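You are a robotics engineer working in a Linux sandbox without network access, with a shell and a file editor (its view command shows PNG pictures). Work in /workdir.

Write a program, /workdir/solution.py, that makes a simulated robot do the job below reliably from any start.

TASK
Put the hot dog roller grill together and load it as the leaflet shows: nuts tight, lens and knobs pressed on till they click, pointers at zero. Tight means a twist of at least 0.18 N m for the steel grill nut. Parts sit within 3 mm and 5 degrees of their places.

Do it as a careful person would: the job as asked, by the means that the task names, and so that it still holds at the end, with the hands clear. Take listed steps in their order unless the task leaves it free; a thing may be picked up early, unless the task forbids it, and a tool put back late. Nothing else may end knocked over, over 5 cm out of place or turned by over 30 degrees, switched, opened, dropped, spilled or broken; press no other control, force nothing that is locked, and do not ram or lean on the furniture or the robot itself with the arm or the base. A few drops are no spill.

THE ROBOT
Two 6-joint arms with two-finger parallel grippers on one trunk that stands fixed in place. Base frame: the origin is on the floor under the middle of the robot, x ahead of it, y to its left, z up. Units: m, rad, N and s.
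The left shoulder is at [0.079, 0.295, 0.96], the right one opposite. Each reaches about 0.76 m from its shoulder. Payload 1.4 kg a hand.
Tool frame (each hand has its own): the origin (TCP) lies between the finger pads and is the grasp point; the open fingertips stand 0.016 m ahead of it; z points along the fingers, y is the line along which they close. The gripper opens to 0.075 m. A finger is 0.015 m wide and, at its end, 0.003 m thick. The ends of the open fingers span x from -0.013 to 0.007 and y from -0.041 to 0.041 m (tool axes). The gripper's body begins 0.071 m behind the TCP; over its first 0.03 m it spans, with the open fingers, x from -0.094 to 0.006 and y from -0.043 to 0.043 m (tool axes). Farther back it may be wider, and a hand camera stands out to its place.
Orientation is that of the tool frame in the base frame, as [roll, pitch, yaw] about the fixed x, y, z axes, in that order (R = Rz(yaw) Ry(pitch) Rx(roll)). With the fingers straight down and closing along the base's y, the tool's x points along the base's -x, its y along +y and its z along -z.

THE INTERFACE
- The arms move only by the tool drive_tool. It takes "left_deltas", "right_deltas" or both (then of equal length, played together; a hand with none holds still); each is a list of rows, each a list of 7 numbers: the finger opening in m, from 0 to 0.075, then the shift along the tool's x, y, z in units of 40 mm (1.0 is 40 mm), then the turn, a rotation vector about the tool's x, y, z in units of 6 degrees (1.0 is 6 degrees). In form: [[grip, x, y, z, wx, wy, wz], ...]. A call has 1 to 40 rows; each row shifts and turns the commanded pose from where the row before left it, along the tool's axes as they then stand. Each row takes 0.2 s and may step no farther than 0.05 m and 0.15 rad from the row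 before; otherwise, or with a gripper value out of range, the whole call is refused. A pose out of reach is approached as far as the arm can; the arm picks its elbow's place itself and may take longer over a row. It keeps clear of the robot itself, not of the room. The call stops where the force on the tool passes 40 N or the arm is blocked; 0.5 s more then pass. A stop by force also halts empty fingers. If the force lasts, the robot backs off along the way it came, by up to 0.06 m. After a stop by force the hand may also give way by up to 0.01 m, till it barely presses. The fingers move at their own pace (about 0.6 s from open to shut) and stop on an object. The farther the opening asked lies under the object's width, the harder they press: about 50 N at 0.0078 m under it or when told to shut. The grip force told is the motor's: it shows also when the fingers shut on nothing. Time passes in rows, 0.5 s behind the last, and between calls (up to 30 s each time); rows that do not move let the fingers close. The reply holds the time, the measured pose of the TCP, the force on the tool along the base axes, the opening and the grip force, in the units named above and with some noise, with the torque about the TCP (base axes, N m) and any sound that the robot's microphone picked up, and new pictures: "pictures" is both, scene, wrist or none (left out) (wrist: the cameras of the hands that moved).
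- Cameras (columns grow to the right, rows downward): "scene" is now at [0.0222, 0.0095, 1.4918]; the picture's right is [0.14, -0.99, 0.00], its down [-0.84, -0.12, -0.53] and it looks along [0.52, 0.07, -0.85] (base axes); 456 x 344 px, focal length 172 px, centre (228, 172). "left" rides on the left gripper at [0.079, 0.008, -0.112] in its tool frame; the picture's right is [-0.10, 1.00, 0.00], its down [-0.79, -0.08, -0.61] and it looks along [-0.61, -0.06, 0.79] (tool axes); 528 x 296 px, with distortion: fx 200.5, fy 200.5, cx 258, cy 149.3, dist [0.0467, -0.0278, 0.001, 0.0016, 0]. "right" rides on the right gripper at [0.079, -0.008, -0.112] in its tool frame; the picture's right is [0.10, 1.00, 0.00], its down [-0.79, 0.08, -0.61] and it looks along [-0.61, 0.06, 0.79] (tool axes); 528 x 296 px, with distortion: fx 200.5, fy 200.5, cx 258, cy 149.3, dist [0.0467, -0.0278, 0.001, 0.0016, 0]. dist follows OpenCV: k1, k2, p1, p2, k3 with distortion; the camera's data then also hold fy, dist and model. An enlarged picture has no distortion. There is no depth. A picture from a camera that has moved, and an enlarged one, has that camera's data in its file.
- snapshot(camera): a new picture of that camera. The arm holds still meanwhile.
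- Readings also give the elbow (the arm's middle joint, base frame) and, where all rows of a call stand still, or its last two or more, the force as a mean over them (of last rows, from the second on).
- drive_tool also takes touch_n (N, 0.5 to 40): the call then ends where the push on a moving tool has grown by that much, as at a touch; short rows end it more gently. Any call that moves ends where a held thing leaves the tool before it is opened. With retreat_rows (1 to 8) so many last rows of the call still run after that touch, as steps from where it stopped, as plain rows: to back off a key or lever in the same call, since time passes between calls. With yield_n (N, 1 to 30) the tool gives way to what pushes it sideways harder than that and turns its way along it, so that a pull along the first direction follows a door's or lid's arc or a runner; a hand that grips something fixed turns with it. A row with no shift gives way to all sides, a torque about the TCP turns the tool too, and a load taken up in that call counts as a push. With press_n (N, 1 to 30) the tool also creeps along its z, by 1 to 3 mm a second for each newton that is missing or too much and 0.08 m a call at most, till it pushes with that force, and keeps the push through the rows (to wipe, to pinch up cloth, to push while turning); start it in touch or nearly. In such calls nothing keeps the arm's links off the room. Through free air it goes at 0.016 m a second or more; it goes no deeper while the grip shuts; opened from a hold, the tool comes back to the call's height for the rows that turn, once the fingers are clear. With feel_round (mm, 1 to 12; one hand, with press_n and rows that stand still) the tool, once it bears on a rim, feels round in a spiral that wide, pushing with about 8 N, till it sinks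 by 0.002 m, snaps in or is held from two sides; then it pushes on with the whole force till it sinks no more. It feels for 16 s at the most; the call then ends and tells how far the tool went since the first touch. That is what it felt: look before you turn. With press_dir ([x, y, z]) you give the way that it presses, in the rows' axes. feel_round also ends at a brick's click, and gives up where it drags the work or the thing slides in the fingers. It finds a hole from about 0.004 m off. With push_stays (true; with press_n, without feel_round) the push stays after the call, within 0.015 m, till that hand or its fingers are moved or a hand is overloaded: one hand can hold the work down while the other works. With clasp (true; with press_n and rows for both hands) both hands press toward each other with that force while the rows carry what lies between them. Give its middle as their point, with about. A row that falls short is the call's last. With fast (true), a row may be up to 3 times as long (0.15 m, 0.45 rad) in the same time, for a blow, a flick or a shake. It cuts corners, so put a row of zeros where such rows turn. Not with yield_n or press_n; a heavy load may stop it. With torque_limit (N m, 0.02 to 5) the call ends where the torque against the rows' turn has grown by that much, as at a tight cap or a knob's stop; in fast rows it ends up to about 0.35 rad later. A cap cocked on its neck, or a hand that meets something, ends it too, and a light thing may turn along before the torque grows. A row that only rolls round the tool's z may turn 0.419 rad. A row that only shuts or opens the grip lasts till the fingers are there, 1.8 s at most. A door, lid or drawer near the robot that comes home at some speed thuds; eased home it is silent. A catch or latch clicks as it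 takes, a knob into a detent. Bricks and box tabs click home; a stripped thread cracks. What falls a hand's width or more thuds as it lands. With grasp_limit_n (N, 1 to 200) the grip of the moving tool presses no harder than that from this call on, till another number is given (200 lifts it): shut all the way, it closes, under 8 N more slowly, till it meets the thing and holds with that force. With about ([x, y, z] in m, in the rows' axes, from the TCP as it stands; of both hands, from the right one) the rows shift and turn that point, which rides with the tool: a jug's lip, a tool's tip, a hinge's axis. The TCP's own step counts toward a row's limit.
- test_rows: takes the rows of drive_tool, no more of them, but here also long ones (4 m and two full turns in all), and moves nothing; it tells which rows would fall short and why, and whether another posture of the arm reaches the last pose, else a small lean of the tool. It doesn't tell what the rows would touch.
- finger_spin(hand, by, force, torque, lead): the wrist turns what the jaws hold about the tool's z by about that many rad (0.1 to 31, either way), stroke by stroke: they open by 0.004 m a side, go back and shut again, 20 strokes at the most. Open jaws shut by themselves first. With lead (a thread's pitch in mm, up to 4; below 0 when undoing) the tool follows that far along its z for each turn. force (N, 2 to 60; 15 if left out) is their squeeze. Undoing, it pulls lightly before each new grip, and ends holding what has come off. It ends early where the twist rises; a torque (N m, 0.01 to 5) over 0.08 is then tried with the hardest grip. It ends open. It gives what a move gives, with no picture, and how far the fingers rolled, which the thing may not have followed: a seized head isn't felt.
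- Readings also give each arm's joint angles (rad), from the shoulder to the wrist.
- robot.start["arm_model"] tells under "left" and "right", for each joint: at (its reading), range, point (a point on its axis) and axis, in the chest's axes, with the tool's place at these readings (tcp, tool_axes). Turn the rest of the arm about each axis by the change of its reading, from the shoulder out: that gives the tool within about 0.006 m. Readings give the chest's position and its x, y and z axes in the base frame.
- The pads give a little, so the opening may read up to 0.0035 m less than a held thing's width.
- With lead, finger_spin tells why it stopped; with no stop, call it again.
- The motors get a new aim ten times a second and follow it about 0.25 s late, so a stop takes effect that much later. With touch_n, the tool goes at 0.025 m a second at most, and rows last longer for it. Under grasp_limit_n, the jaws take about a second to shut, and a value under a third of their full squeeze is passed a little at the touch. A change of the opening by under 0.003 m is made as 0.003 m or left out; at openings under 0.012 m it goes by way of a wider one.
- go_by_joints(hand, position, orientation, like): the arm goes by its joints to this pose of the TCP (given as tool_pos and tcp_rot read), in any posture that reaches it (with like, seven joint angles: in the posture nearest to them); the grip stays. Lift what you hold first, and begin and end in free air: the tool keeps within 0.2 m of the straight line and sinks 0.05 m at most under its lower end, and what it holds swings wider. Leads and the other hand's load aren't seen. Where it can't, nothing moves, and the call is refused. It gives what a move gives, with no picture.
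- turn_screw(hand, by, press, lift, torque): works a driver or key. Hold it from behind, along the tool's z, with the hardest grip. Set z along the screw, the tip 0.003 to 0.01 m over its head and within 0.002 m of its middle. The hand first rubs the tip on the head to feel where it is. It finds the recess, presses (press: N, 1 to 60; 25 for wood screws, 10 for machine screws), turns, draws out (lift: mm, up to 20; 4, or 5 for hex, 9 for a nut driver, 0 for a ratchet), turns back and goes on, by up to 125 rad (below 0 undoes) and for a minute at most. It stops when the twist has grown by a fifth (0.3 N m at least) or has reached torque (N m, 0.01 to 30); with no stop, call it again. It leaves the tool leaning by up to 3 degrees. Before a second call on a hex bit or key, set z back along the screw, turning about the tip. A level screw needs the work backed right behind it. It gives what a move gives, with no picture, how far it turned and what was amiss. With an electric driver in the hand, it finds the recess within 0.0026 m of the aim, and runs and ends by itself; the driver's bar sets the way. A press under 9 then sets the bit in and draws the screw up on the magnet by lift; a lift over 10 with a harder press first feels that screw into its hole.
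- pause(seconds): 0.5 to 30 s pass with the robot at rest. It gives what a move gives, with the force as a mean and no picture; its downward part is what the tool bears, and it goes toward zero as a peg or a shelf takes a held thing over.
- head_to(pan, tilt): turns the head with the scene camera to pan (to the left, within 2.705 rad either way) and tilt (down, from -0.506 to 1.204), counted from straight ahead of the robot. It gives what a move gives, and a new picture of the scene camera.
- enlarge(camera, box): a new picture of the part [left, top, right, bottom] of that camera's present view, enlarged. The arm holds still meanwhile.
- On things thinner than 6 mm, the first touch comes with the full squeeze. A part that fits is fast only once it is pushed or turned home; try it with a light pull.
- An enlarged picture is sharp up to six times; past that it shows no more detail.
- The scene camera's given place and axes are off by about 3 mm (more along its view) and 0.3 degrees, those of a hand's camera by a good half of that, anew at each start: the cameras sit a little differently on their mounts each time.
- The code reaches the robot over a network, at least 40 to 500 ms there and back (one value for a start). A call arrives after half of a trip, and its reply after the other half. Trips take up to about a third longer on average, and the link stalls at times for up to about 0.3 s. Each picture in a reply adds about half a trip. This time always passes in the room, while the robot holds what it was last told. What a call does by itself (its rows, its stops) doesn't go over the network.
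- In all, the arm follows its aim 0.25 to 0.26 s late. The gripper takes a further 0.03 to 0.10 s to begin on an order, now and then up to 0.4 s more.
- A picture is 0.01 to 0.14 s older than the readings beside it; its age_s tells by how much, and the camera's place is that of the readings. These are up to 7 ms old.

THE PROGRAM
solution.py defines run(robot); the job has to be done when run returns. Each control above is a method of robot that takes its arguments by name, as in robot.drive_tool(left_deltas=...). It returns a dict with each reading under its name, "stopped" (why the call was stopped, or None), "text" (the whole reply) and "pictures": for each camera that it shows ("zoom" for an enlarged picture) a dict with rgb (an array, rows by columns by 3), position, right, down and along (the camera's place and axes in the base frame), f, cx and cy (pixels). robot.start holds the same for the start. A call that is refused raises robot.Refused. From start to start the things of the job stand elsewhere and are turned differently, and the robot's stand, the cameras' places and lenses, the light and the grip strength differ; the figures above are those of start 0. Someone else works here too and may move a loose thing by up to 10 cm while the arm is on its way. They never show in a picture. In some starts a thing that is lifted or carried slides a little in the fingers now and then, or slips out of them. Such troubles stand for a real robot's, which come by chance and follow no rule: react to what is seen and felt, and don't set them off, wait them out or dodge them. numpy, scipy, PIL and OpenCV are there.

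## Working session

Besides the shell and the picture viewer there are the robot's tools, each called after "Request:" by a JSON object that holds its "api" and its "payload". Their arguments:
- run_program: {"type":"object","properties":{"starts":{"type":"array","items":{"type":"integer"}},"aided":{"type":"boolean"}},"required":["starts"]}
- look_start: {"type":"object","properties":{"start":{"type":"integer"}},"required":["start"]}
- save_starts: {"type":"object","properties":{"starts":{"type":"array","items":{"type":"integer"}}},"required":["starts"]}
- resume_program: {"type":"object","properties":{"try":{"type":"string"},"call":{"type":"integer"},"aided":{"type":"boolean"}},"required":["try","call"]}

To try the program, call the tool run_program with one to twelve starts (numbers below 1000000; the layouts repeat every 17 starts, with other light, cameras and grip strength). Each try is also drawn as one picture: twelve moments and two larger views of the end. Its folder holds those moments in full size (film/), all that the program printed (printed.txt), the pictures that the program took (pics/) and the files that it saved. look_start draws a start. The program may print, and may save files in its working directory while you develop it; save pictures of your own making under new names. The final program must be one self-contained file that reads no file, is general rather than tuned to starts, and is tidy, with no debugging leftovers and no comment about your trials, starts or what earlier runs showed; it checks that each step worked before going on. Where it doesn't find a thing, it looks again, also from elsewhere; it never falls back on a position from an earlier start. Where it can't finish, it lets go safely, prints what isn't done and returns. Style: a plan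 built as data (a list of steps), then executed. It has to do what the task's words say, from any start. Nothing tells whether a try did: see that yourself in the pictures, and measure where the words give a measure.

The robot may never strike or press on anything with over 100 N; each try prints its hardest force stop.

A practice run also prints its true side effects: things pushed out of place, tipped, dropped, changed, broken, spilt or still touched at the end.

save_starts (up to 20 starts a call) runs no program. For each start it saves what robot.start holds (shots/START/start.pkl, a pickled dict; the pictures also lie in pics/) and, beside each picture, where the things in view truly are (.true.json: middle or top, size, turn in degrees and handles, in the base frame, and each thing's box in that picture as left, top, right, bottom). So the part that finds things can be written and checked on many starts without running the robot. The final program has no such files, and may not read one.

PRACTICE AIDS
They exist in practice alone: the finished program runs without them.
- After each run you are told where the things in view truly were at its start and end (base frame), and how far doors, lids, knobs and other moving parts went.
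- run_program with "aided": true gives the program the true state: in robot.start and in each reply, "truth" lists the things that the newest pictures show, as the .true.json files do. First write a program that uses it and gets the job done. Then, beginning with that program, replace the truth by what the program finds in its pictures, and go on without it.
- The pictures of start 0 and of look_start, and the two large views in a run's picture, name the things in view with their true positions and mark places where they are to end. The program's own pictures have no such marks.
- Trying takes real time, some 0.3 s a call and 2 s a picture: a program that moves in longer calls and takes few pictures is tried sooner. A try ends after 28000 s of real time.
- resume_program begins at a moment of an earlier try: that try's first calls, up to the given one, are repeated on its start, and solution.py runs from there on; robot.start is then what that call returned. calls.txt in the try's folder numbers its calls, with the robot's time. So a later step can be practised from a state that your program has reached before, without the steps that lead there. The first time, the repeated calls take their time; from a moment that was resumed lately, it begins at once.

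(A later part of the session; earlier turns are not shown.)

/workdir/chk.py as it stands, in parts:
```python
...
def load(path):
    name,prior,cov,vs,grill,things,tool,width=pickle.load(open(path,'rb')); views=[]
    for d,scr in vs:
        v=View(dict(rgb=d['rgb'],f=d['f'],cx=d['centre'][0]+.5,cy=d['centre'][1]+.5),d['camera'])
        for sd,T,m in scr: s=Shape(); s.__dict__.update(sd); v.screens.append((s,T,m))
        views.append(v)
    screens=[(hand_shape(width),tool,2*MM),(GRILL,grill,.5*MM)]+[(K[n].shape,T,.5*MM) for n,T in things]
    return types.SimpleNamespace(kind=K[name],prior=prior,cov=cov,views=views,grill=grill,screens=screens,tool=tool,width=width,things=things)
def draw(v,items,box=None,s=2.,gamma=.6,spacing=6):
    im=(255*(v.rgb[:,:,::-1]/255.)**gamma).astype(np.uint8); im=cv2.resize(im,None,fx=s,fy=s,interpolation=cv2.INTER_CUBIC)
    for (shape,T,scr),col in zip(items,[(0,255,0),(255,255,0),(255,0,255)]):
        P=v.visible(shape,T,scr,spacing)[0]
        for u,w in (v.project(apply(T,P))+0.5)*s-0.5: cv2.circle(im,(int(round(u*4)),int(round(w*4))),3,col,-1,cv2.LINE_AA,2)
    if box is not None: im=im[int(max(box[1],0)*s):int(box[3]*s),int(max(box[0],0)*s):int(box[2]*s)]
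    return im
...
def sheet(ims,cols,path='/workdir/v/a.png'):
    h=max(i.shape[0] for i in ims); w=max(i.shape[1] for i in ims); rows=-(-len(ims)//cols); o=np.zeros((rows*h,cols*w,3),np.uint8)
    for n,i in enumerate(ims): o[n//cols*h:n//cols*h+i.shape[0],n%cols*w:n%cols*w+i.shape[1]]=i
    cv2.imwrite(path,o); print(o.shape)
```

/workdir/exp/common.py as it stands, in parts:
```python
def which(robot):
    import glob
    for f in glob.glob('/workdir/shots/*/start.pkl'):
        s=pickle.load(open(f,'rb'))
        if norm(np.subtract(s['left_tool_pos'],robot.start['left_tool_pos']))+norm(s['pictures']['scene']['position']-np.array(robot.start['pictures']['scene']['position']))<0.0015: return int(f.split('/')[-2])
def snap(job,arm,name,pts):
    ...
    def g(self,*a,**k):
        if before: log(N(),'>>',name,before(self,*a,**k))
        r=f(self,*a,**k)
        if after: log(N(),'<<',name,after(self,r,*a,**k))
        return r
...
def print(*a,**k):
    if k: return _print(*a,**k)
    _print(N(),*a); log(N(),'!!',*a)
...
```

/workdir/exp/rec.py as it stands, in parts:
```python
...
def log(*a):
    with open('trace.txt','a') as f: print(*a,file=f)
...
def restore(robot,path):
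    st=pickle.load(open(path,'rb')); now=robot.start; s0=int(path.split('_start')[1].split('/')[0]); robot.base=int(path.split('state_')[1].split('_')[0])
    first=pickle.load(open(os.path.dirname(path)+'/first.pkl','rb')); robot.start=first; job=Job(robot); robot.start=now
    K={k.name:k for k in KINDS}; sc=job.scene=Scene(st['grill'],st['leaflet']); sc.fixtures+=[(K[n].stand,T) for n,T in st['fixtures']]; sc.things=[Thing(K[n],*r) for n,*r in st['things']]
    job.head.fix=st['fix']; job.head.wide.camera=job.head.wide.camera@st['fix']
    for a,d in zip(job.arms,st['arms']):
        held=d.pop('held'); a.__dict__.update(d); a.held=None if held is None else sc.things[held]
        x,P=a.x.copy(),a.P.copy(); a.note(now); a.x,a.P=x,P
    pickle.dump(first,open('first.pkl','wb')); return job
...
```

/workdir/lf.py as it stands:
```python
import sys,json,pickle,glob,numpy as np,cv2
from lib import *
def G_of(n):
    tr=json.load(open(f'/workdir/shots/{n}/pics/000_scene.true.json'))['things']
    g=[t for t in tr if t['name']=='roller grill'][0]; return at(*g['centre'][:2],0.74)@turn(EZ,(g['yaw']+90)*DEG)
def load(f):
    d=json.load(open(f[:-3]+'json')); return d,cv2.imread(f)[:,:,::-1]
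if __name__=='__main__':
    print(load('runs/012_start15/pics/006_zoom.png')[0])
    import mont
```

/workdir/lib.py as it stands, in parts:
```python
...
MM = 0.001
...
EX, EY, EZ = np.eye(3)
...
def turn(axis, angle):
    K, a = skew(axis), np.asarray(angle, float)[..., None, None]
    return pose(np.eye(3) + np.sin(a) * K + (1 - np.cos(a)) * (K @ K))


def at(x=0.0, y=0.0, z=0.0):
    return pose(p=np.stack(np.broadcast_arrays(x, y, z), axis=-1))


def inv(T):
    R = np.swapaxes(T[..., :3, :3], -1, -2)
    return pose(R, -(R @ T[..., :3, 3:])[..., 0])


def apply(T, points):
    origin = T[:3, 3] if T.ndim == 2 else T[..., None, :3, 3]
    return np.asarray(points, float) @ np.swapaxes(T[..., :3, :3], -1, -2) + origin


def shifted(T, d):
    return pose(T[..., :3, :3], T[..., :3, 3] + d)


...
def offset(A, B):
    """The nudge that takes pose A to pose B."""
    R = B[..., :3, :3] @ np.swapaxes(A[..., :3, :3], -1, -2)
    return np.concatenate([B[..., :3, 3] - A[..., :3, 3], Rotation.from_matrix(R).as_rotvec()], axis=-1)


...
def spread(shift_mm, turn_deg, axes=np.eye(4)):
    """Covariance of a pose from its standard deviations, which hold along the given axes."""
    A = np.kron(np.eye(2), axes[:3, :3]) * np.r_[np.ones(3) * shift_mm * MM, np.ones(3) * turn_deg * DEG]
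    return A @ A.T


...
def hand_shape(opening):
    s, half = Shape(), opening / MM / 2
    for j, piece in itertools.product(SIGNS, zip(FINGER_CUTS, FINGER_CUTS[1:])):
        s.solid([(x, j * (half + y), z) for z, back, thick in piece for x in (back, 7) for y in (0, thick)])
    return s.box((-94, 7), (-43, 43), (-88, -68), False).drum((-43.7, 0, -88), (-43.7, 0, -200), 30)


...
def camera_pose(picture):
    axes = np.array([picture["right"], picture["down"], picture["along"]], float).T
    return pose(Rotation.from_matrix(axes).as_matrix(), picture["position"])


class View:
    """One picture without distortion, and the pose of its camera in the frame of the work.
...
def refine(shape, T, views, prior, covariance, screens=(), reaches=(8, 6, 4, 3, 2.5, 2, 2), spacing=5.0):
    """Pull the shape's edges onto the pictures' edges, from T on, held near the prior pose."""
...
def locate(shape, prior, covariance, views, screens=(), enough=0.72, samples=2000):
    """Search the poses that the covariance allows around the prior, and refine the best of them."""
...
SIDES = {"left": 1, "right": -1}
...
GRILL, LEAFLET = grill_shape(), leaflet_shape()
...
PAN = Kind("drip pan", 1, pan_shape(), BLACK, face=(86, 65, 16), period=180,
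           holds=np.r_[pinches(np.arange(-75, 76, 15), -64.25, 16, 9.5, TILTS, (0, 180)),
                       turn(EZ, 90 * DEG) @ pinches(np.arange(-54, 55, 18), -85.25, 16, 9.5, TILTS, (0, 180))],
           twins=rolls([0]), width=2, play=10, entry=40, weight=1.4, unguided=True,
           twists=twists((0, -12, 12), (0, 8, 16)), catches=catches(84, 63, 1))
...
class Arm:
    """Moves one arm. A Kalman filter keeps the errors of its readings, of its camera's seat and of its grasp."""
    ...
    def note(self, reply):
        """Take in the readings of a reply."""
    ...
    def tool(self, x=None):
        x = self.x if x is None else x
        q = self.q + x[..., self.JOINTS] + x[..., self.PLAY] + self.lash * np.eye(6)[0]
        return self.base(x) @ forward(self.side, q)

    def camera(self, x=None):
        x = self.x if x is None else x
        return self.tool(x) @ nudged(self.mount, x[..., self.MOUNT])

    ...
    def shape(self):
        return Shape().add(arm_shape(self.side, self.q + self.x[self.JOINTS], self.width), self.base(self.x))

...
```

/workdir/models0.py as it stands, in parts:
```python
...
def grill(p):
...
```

View /workdir/v/a.png

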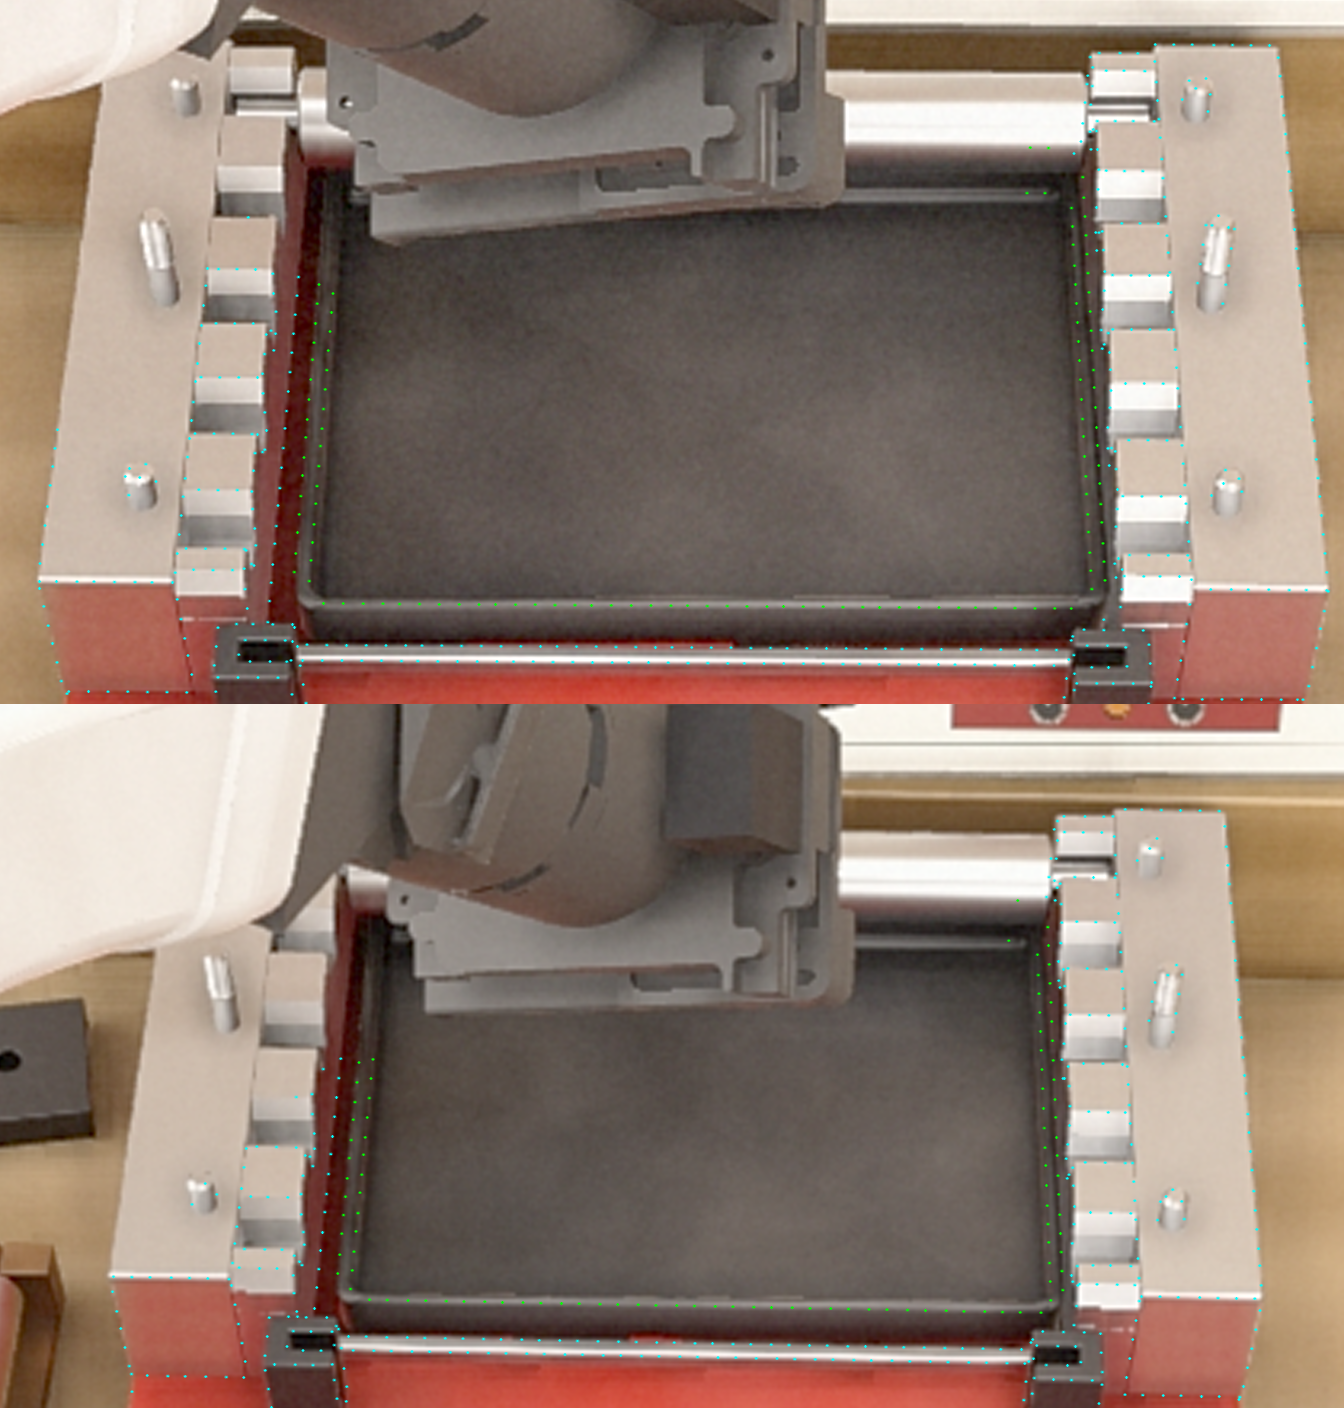

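```bash
cd /workdir && python3 - <<'EOF'
from chk import *
for s,n in ((17,73),(23,51),(24,76)):
    c=load(f'runs/019_start{s}/chk_{n:04d}.pkl')
    for i,v in enumerate(c.views):
        out=[]
        for y in range(-7,5):
            T=shifted(c.prior,c.grill[:3,:3]@(0,y*MM,0))
            f=refine(PAN.shape,T,[v],T,spread((1,.3,.3),(.3,.3,.5)),c.screens,reaches=(3,2.5,2,2))
            out.append(f'{offset(c.prior,f.T)[1]*1e3:.1f}:{f.share:.2f}')
        print(s,i,f.count,' '.join(out))
for s in (17,23,24):
    import os; os.system(f'grep -m12 "SEE r pan\\|SEE l pan\\|>> pick\\|>> relay\\|>> pull" runs/019_start{s}/trace.txt | grep -v roller | cut -c1-150')
EOF
```

```text
#22 >> relay drip pan right->right cost 9.8 to [123.8 -352.4 0.0] yaw -14.7
#22 >> pick drip pan right cost 4.6 hold [-6 -64 23] tilt 40 lean 8 [138.9 -367.3 0.2] yaw 100.8
#24 SEE r pan ok share 0.70 n 310 off [3.1 -6.3 -1.6 -0.5 0.3 0.1] sd [0.26 0.15 0.21 0.08 0.12 0.09] tool [0.5 2.0 1.4 0.4 -0.1 0.1] 0.4s
#29 SEE r pan ok share 0.68 n 391 off [-1.8 3.0 -0.3 0.5 2.0 -0.7] sd [0.18 0.09 0.12 0.08 0.07 0.09] tool [-0.1 -0.0 0.0 -0.0 0.0 0.0] 0.5s
#31 SEE r pan ok share 0.70 n 402 off [0.7 -0.0 -0.5 -0.2 -0.8 0.1] sd [0.11 0.11 0.10 0.07 0.05 0.07] tool [0.0 0.0 0.0 0.0 -0.0 -0.0] 0.5s
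#44 >> pick drip pan right cost 5.2 hold [21 -64 23] tilt 40 lean 0 [124.9 -352.9 0.0] yaw -14.5
#46 SEE r pan ok share 0.68 n 255 off [2.1 -1.4 1.2 -0.2 0.1 0.6] sd [0.96 0.37 0.25 0.19 0.15 0.15] tool [-0.3 0.4 -1.0 0.1 0.1 -0.0] 0.4s
#51 SEE r pan ok share 0.68 n 396 off [1.0 -0.1 -0.5 -0.3 -0.1 -0.5] sd [0.14 0.17 0.12 0.10 0.06 0.14] tool [0.0 0.0 -0.0 0.0 -0.0 0.0] 0.5s
#53 SEE r pan ok share 0.74 n 345 off [-0.1 -0.9 -0.5 -0.6 0.1 0.0] sd [0.13 0.17 0.12 0.07 0.09 0.11] tool [-0.0 0.0 0.0 -0.0 0.0 -0.0] 0.5s
#57 SEE r pan ok share 0.78 n 345 off [-0.1 -0.0 0.0 0.0 0.1 0.0] sd [0.11 0.16 0.11 0.06 0.07 0.09] tool [-0.0 -0.0 0.0 -0.0 0.0 -0.0] 0.5s
#58 SEE r pan ok share 0.56 n 127 off [0.3 0.7 0.3 0.2 -0.2 -0.0] sd [0.46 0.18 0.51 0.33 0.21 0.22] tool [0.0 -0.0 0.0 0.0 -0.0 -0.0] 0.3s
#22 >> pick drip pan right cost 5.8 hold [21 -64 23] tilt 40 lean 0 [151.2 -323.3 0.3] yaw 21.3
#24 SEE r pan ok share 0.60 n 272 off [3.9 4.1 -1.1 0.3 0.4 0.7] sd [0.36 0.21 0.21 0.18 0.11 0.13] tool [-1.4 -3.0 0.7 -0.2 -0.2 -0.0] 0.5s
#29 SEE r pan ok share 0.61 n 389 off [2.6 1.4 -1.2 0.1 0.5 -0.4] sd [0.21 0.13 0.13 0.11 0.06 0.15] tool [0.1 0.1 -0.1 0.0 -0.0 0.0] 0.6s
#31 SEE r pan ok share 0.76 n 343 off [0.0 -0.3 -0.3 -0.2 0.0 -0.0] sd [0.14 0.17 0.12 0.07 0.08 0.11] tool [0.0 -0.0 0.0 -0.0 -0.0 -0.0] 0.5s
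#35 SEE r pan ok share 0.75 n 340 off [-0.0 0.1 -0.1 -0.0 -0.0 -0.0] sd [0.12 0.16 0.10 0.06 0.07 0.10] tool [-0.0 -0.0 -0.0 -0.0 0.0 -0.0] 0.5s
#36 SEE r pan ok share 0.56 n 122 off [-0.0 0.7 -0.0 -0.1 0.2 0.2] sd [0.46 0.19 0.51 0.34 0.22 0.23] tool [-0.0 0.0 -0.0 -0.0 0.0 0.0] 0.3s
#196 >> pull axle cover left cost 0.3 tilt 35 push 0 [108.9 324.6 0.4] yaw 87.9 way [-58 2 -0] to [89.7 328.6 0.4] yaw 60.0
#22 >> pick drip pan right cost 4.9 hold [6 -64 23] tilt 40 lean 0 [107.9 -302.8 0.1] yaw 14.9
#24 SEE r pan ok share 0.73 n 242 off [2.9 -3.2 -1.3 -0.1 -0.1 0.3] sd [0.81 0.18 0.21 0.17 0.16 0.14] tool [0.0 1.0 1.4 0.1 0.0 0.1] 0.4s
#30 SEE r pan ok share 0.64 n 347 off [0.6 0.5 -2.2 0.3 -0.8 -0.7] sd [0.17 0.12 0.12 0.11 0.06 0.10] tool [0.0 0.1 -0.1 0.0 0.0 -0.0] 0.5s
#32 SEE r pan ok share 0.66 n 293 off [0.0 -1.3 0.7 -1.0 0.1 0.1] sd [0.10 0.24 0.13 0.07 0.10 0.10] tool [0.0 0.0 0.0 0.0 0.0 -0.0] 0.5s
#35 SEE r pan ok share 0.68 n 294 off [-0.0 -0.2 0.0 -0.0 0.1 0.1] sd [0.09 0.23 0.12 0.07 0.09 0.09] tool [-0.0 -0.0 0.0 -0.0 0.0 -0.0] 0.5s
#36 SEE r pan ok share 0.52 n 94 off [0.2 1.1 0.3 -0.1 -0.0 0.3] sd [0.50 0.22 0.70 0.40 0.41 0.26] tool [0.1 -0.1 0.2 -0.0 -0.0 0.0] 0.3s
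#54 SEE r pan ok share 0.69 n 294 off [0.0 -1.4 0.0 -0.0 0.1 0.0] sd [0.08 0.21 0.11 0.07 0.08 0.08] tool [-0.0 0.0 -0.0 0.0 0.0 0.0] 0.5s
#58 SEE r pan ok share 0.71 n 291 off [-0.0 -0.0 0.1 0.1 0.1 0.0] sd [0.08 0.21 0.10 0.07 0.08 0.08] tool [-0.0 0.0 -0.0 0.0 0.0 -0.0] 0.5s
#59 SEE r pan ok share 0.55 n 94 off [0.0 -0.8 0.0 -0.1 0.0 -0.0] sd [0.49 0.24 0.68 0.39 0.34 0.27] tool [0.0 -0.0 0.0 -0.0 0.0 -0.0] 0.3s
17 0 151 -7.1:0.60 -6.1:0.59 -5.1:0.58 -3.9:0.52 -2.9:0.56 -1.9:0.58 -1.0:0.59 0.0:0.60 1.0:0.61 2.0:0.62 3.0:0.61 4.0:0.65
17 1 85 -6.9:0.66 -6.2:0.65 -4.8:0.58 -4.1:0.64 -3.1:0.69 -2.2:0.56 -0.9:0.47 0.1:0.64 1.1:0.62 1.8:0.63 2.9:0.46 4.1:0.59
23 0 150 -7.1:0.47 -6.0:0.34 -4.9:0.35 -3.9:0.37 -3.0:0.39 -2.0:0.42 -1.0:0.45 0.0:0.46 1.0:0.46 2.0:0.46 3.0:0.47 3.9:0.49
23 1 68 -6.9:0.60 -6.3:0.53 -4.8:0.52 -3.9:0.61 -3.2:0.62 -2.2:0.41 -0.8:0.39 0.1:0.56 1.3:0.59 1.8:0.58 2.9:0.33 4.1:0.47
24 0 186 -7.0:0.68 -6.0:0.69 -5.0:0.66 -4.0:0.65 -3.0:0.66 -2.0:0.67 -1.0:0.68 -0.0:0.68 1.0:0.68 2.0:0.68 3.0:0.68 3.9:0.72
24 1 72 -6.9:0.73 -6.2:0.73 -5.1:0.57 -3.8:0.66 -2.8:0.74 -2.3:0.69 -1.0:0.52 0.4:0.65 1.1:0.79 1.7:0.76 2.9:0.43 4.1:0.64
```

```bash
cd /workdir && python3 - <<'EOF'
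from chk import *
ims=[]
for s,n in ((17,73),(24,76)):
    c=load(f'runs/019_start{s}/chk_{n:04d}.pkl'); v=c.views[0]; w=c.views[1]
    T=shifted(c.prior,c.grill[:3,:3]@(0,-3.2*MM,0)); T=refine(PAN.shape,T,[w],T,spread((1,.3,.05),(.03,.03,.5)),c.screens,reaches=(3,2.5,2,2)).T
    print(offset(c.prior,T)*U, apply(inv(c.grill),v.camera[:3,3])*1e3,v.f)
    ims.append(draw(v,[(PAN.shape,T,c.screens),(GRILL,c.grill,[(PAN.shape,T,0)])],(40,20,480,240),3.4,.5))
sheet(ims,1)
EOF
```

```text
[ 0.07 -3.12  0.   -0.    0.    0.52] [ -26.6  -153.85  133.06] 285.8
[ 0.36 -2.99  0.   -0.    0.    0.4 ] [ -23.69 -136.38  133.21] 254.7
(1496, 1496, 3)
```

View /workdir/v/a.png

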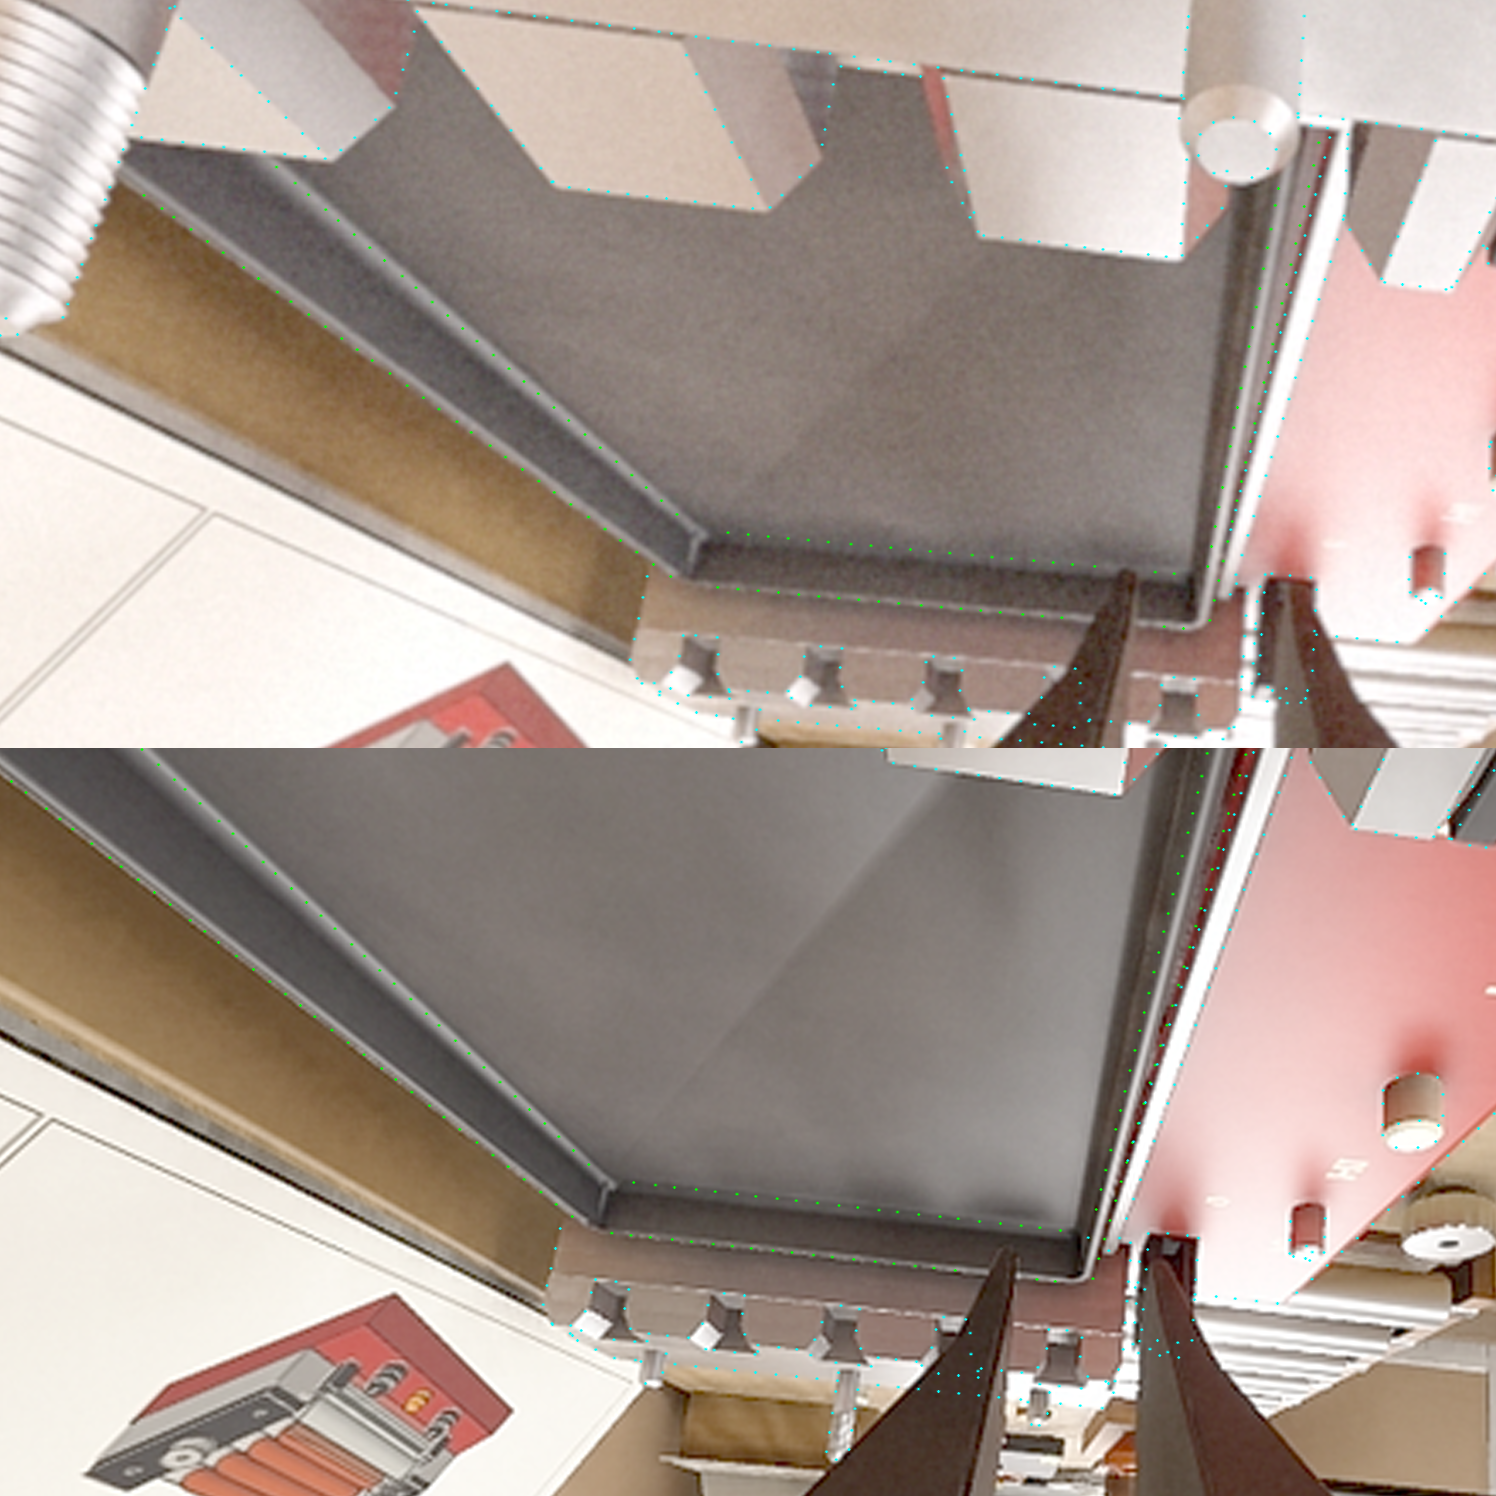

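```bash
cd /workdir && ls runs/019_start17/pics | head -5; ls runs/019_start17/pics | wc -l; sed -n 55,64p runs/019_start17/calls.txt | cut -c1-120; sed -n 1,12p pano.py | cut -c1-200; sed -n 1,129p src/b_shape.py | grep -n "def \|\"\"\"" | head -40
```

```text
000_left.json
000_left.png
000_right.json
000_right.png
000_scene.json
354
55 123.7 s drive_tool
56 124.8 s drive_tool
57 125.2 s enlarge
58 126.3 s enlarge
59 128.0 s drive_tool
60 129.1 s drive_tool
61 130.8 s drive_tool
62 132.3 s drive_tool
63 133.9 s drive_tool
64 135.5 s drive_tool
from lf import *
def logs(d):
    f=open(d+'/log.pkl','rb'); L=[]
    try:
        while True: L.append(pickle.load(f))
    except EOFError: return L
def pano(d,first):
    st=pickle.load(open(sorted(glob.glob(d+'/state_*pan.pkl'))[0],'rb')); V=[]
    for f in sorted(glob.glob(d+'/pics/*_zoom.png'))[first:first+8]:
        p,im=load(f); p['rgb']=im; V.append(View(p,camera_pose(p)@st['fix']))
    return st,stitch(V,st['leaflet'],(-.42,.24),(-.6,.6))
if __name__=='__main__':
4:    """A rigid thing: convex solids, and the edges that pictures show of it. Built in mm."""
8:    def __init__(self):
12:    def solid(self, corners):
19:    def _edge(self, points, steps):
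24:    def line(self, *path):
30:    def ring(self, centre, radius, axis=EZ):
37:    def prism(self, outline, along, edges=True):
46:    def box(self, x, y, z, edges=True):
50:    def outline(self, a, b, radius):
51:        """The two outlines of a cylinder, which depend on the point of view."""
55:    def drum(self, a, b, radius, end_radius=None):
61:    def rod(self, a, b, radius):
64:    def ball(self, centre, radius, side):
65:        """The outline of the half of a ball that lies toward side."""
69:    def add(self, other, T):
78:    def edges(self, eye):
79:        """Points on all edges and outlines as seen from eye, and the steps between them."""
100:    def surface(self):
101:        """Points spread over the edges and corners."""
104:    def hides(self, eye, points, margin):
105:        """Which points the solids, grown by margin, hide from the eye."""
117:    def gap(self, points, most):
118:        """A lower bound for each point's distance from the solids, up to most; below 0 inside."""
119:        def near(points, corners):
```

```bash
cd /workdir && cat >> chk.py <<'EOF'
import json,functools
@functools.lru_cache(None)
def logs(d):
    f=open(d+'/log.pkl','rb'); L=[]
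    try:
        while True: L.append(pickle.load(f))
    except EOFError: return L
@functools.lru_cache(None)
def picmap(d):
    out={}; files=sorted(glob.glob(d+'/pics/*_zoom.png'),key=lambda f:int(f.split('/')[-1].split('_')[0])); i=0
    for n,name,k,r in logs(d):
        if 'zoom' in r['pictures']: out[n]=(files[i],k['camera'],r['pictures']['zoom']); i+=1
    assert i==len(files); return out
def state(d,n):
    fs=sorted(glob.glob(d+'/state_*.pkl'),key=lambda f:int(f.split('state_')[1].split('_')[0])); f=next((f for f in fs if int(f.split('state_')[1].split('_')[0])>=n),fs[-1]); return pickle.load(open(f,'rb'))
def pic(d,n):
    """view of call n with a rough camera, the arm (or None), the state"""
    f,cam,p=picmap(d)[n]; p=dict(p,rgb=cv2.imread(f)[:,:,::-1]); st=state(d,n)
    if cam=='scene': return View(p,camera_pose(p)@st['fix']),None,st
    a=Arm(types.SimpleNamespace(start=pickle.load(open(d+'/first.pkl','rb'))),cam); s=st['arms'][list(SIDES).index(cam)]
    a.note(next(r for m,_,_,r in logs(d)[n::-1] if cam+'_tool_pos' in r)); a.x=s['x'].copy(); a.x[a.PLAY]=0
    return View(p,a.camera()),a,st
def anchor(v,st,screens,cov=spread(4,.8)):
    f=locate(GRILL,st['grill'],cov,[v],screens,enough=.9); v.camera=st['grill']@inv(f.T)@v.camera; return f.share
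def rel(G,T): L=inv(G)@T; return np.r_[L[:3,3]*1e3,Rotation.from_matrix(L[:3,:3]).as_euler('xyz',degrees=True)]
EOF
python3 - <<'EOF'
from chk import *
d='runs/019_start17'
v,a,st=pic(d,57); G=st['grill']; T=G@at(.0265,0,.09)@turn(EZ,-np.pi/2)
scr=[(hand_shape(a.width),a.tool(),.002)]
print(anchor(v,st,scr+[(PAN.shape,T,.003)]))
f=locate(PAN.shape,T,spread(3,1),[v],scr+[(GRILL,G,0)]); print(f.share,rel(G,f.T))
w,_,_=pic(d,58); w.screens=[(a.shape(),np.eye(4),.008)]; print(anchor(w,st,[(PAN.shape,T,.003)],spread(2,.3)))
for y in range(-8,3):
    P=shifted(f.T,(0,y*MM,0)); g=refine(PAN.shape,P,[w],P,spread((1,.3,.5),(.3,.3,.5)),reaches=(3,2.5,2,2)); h=refine(PAN.shape,P,[v],P,spread((2,.02,3),(2,2,2)),scr+[(GRILL,G,0)])
    print(y,f'{g.share:.2f}',rel(G,g.T),f'{h.share:.2f}',rel(G,h.T))
P=shifted(f.T,(0,-5*MM,0))
sheet([draw(v,[(PAN.shape,f.T,scr),(PAN.shape,P,scr)],(0,0,528,296),2.8,.5),draw(w,[(PAN.shape,f.T,[]),(PAN.shape,P,[])],(50,0,400,200),3.4,.5)],1)
EOF
```

```text
0.7475762697275011
0.7331884528355511 [ 26.43  -0.91  89.81   0.46   0.07 -90.42]
0.7358348401715489
-8 0.39 [ 27.48  -8.91  90.01   0.37   0.1  -90.87] 0.46 [ 25.93  -8.92  90.25   0.27   0.55 -89.73]
-7 0.23 [ 26.5   -7.93  89.8    0.42   0.07 -90.23] 0.45 [ 25.68  -7.92  90.07   0.54   0.63 -89.21]
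-6 0.22 [ 26.51  -6.91  89.81   0.42   0.08 -90.22] 0.42 [ 25.93  -6.91  90.32   0.19   0.39 -89.69]
-5 0.48 [ 27.63  -5.77  90.1    0.39   0.1  -90.67] 0.42 [ 26.    -5.91  90.44   0.12   0.19 -89.76]
-4 0.51 [ 27.75  -5.02  90.02   0.39   0.17 -90.56] 0.53 [ 26.22  -4.91  90.61  -0.13  -0.02 -90.08]
-3 0.44 [ 27.69  -3.88  90.07   0.39   0.12 -90.64] 0.53 [ 26.38  -3.91  90.25   0.08   0.11 -90.25]
-2 0.31 [ 26.57  -2.97  89.83   0.53   0.11 -89.92] 0.70 [ 26.36  -2.91  90.49  -0.09  -0.14 -90.24]
-1 0.30 [ 26.41  -1.85  89.81   0.4    0.07 -90.32] 0.72 [ 26.62  -1.91  90.07   0.17  -0.02 -90.7 ]
0 0.45 [ 27.52  -0.98  90.     0.36   0.09 -90.94] 0.74 [ 26.95  -0.91  89.79   0.31   0.08 -90.3 ]
1 0.37 [ 26.53   0.29  89.91   0.46   0.07 -90.04] 0.78 [ 28.4    0.09  89.25   0.36   0.22 -90.29]
2 0.36 [ 26.4    0.77  89.69   0.5    0.06 -90.26] 0.63 [ 27.79   1.09  88.94   0.79   0.16 -89.88]
(1656, 1478, 3)
```

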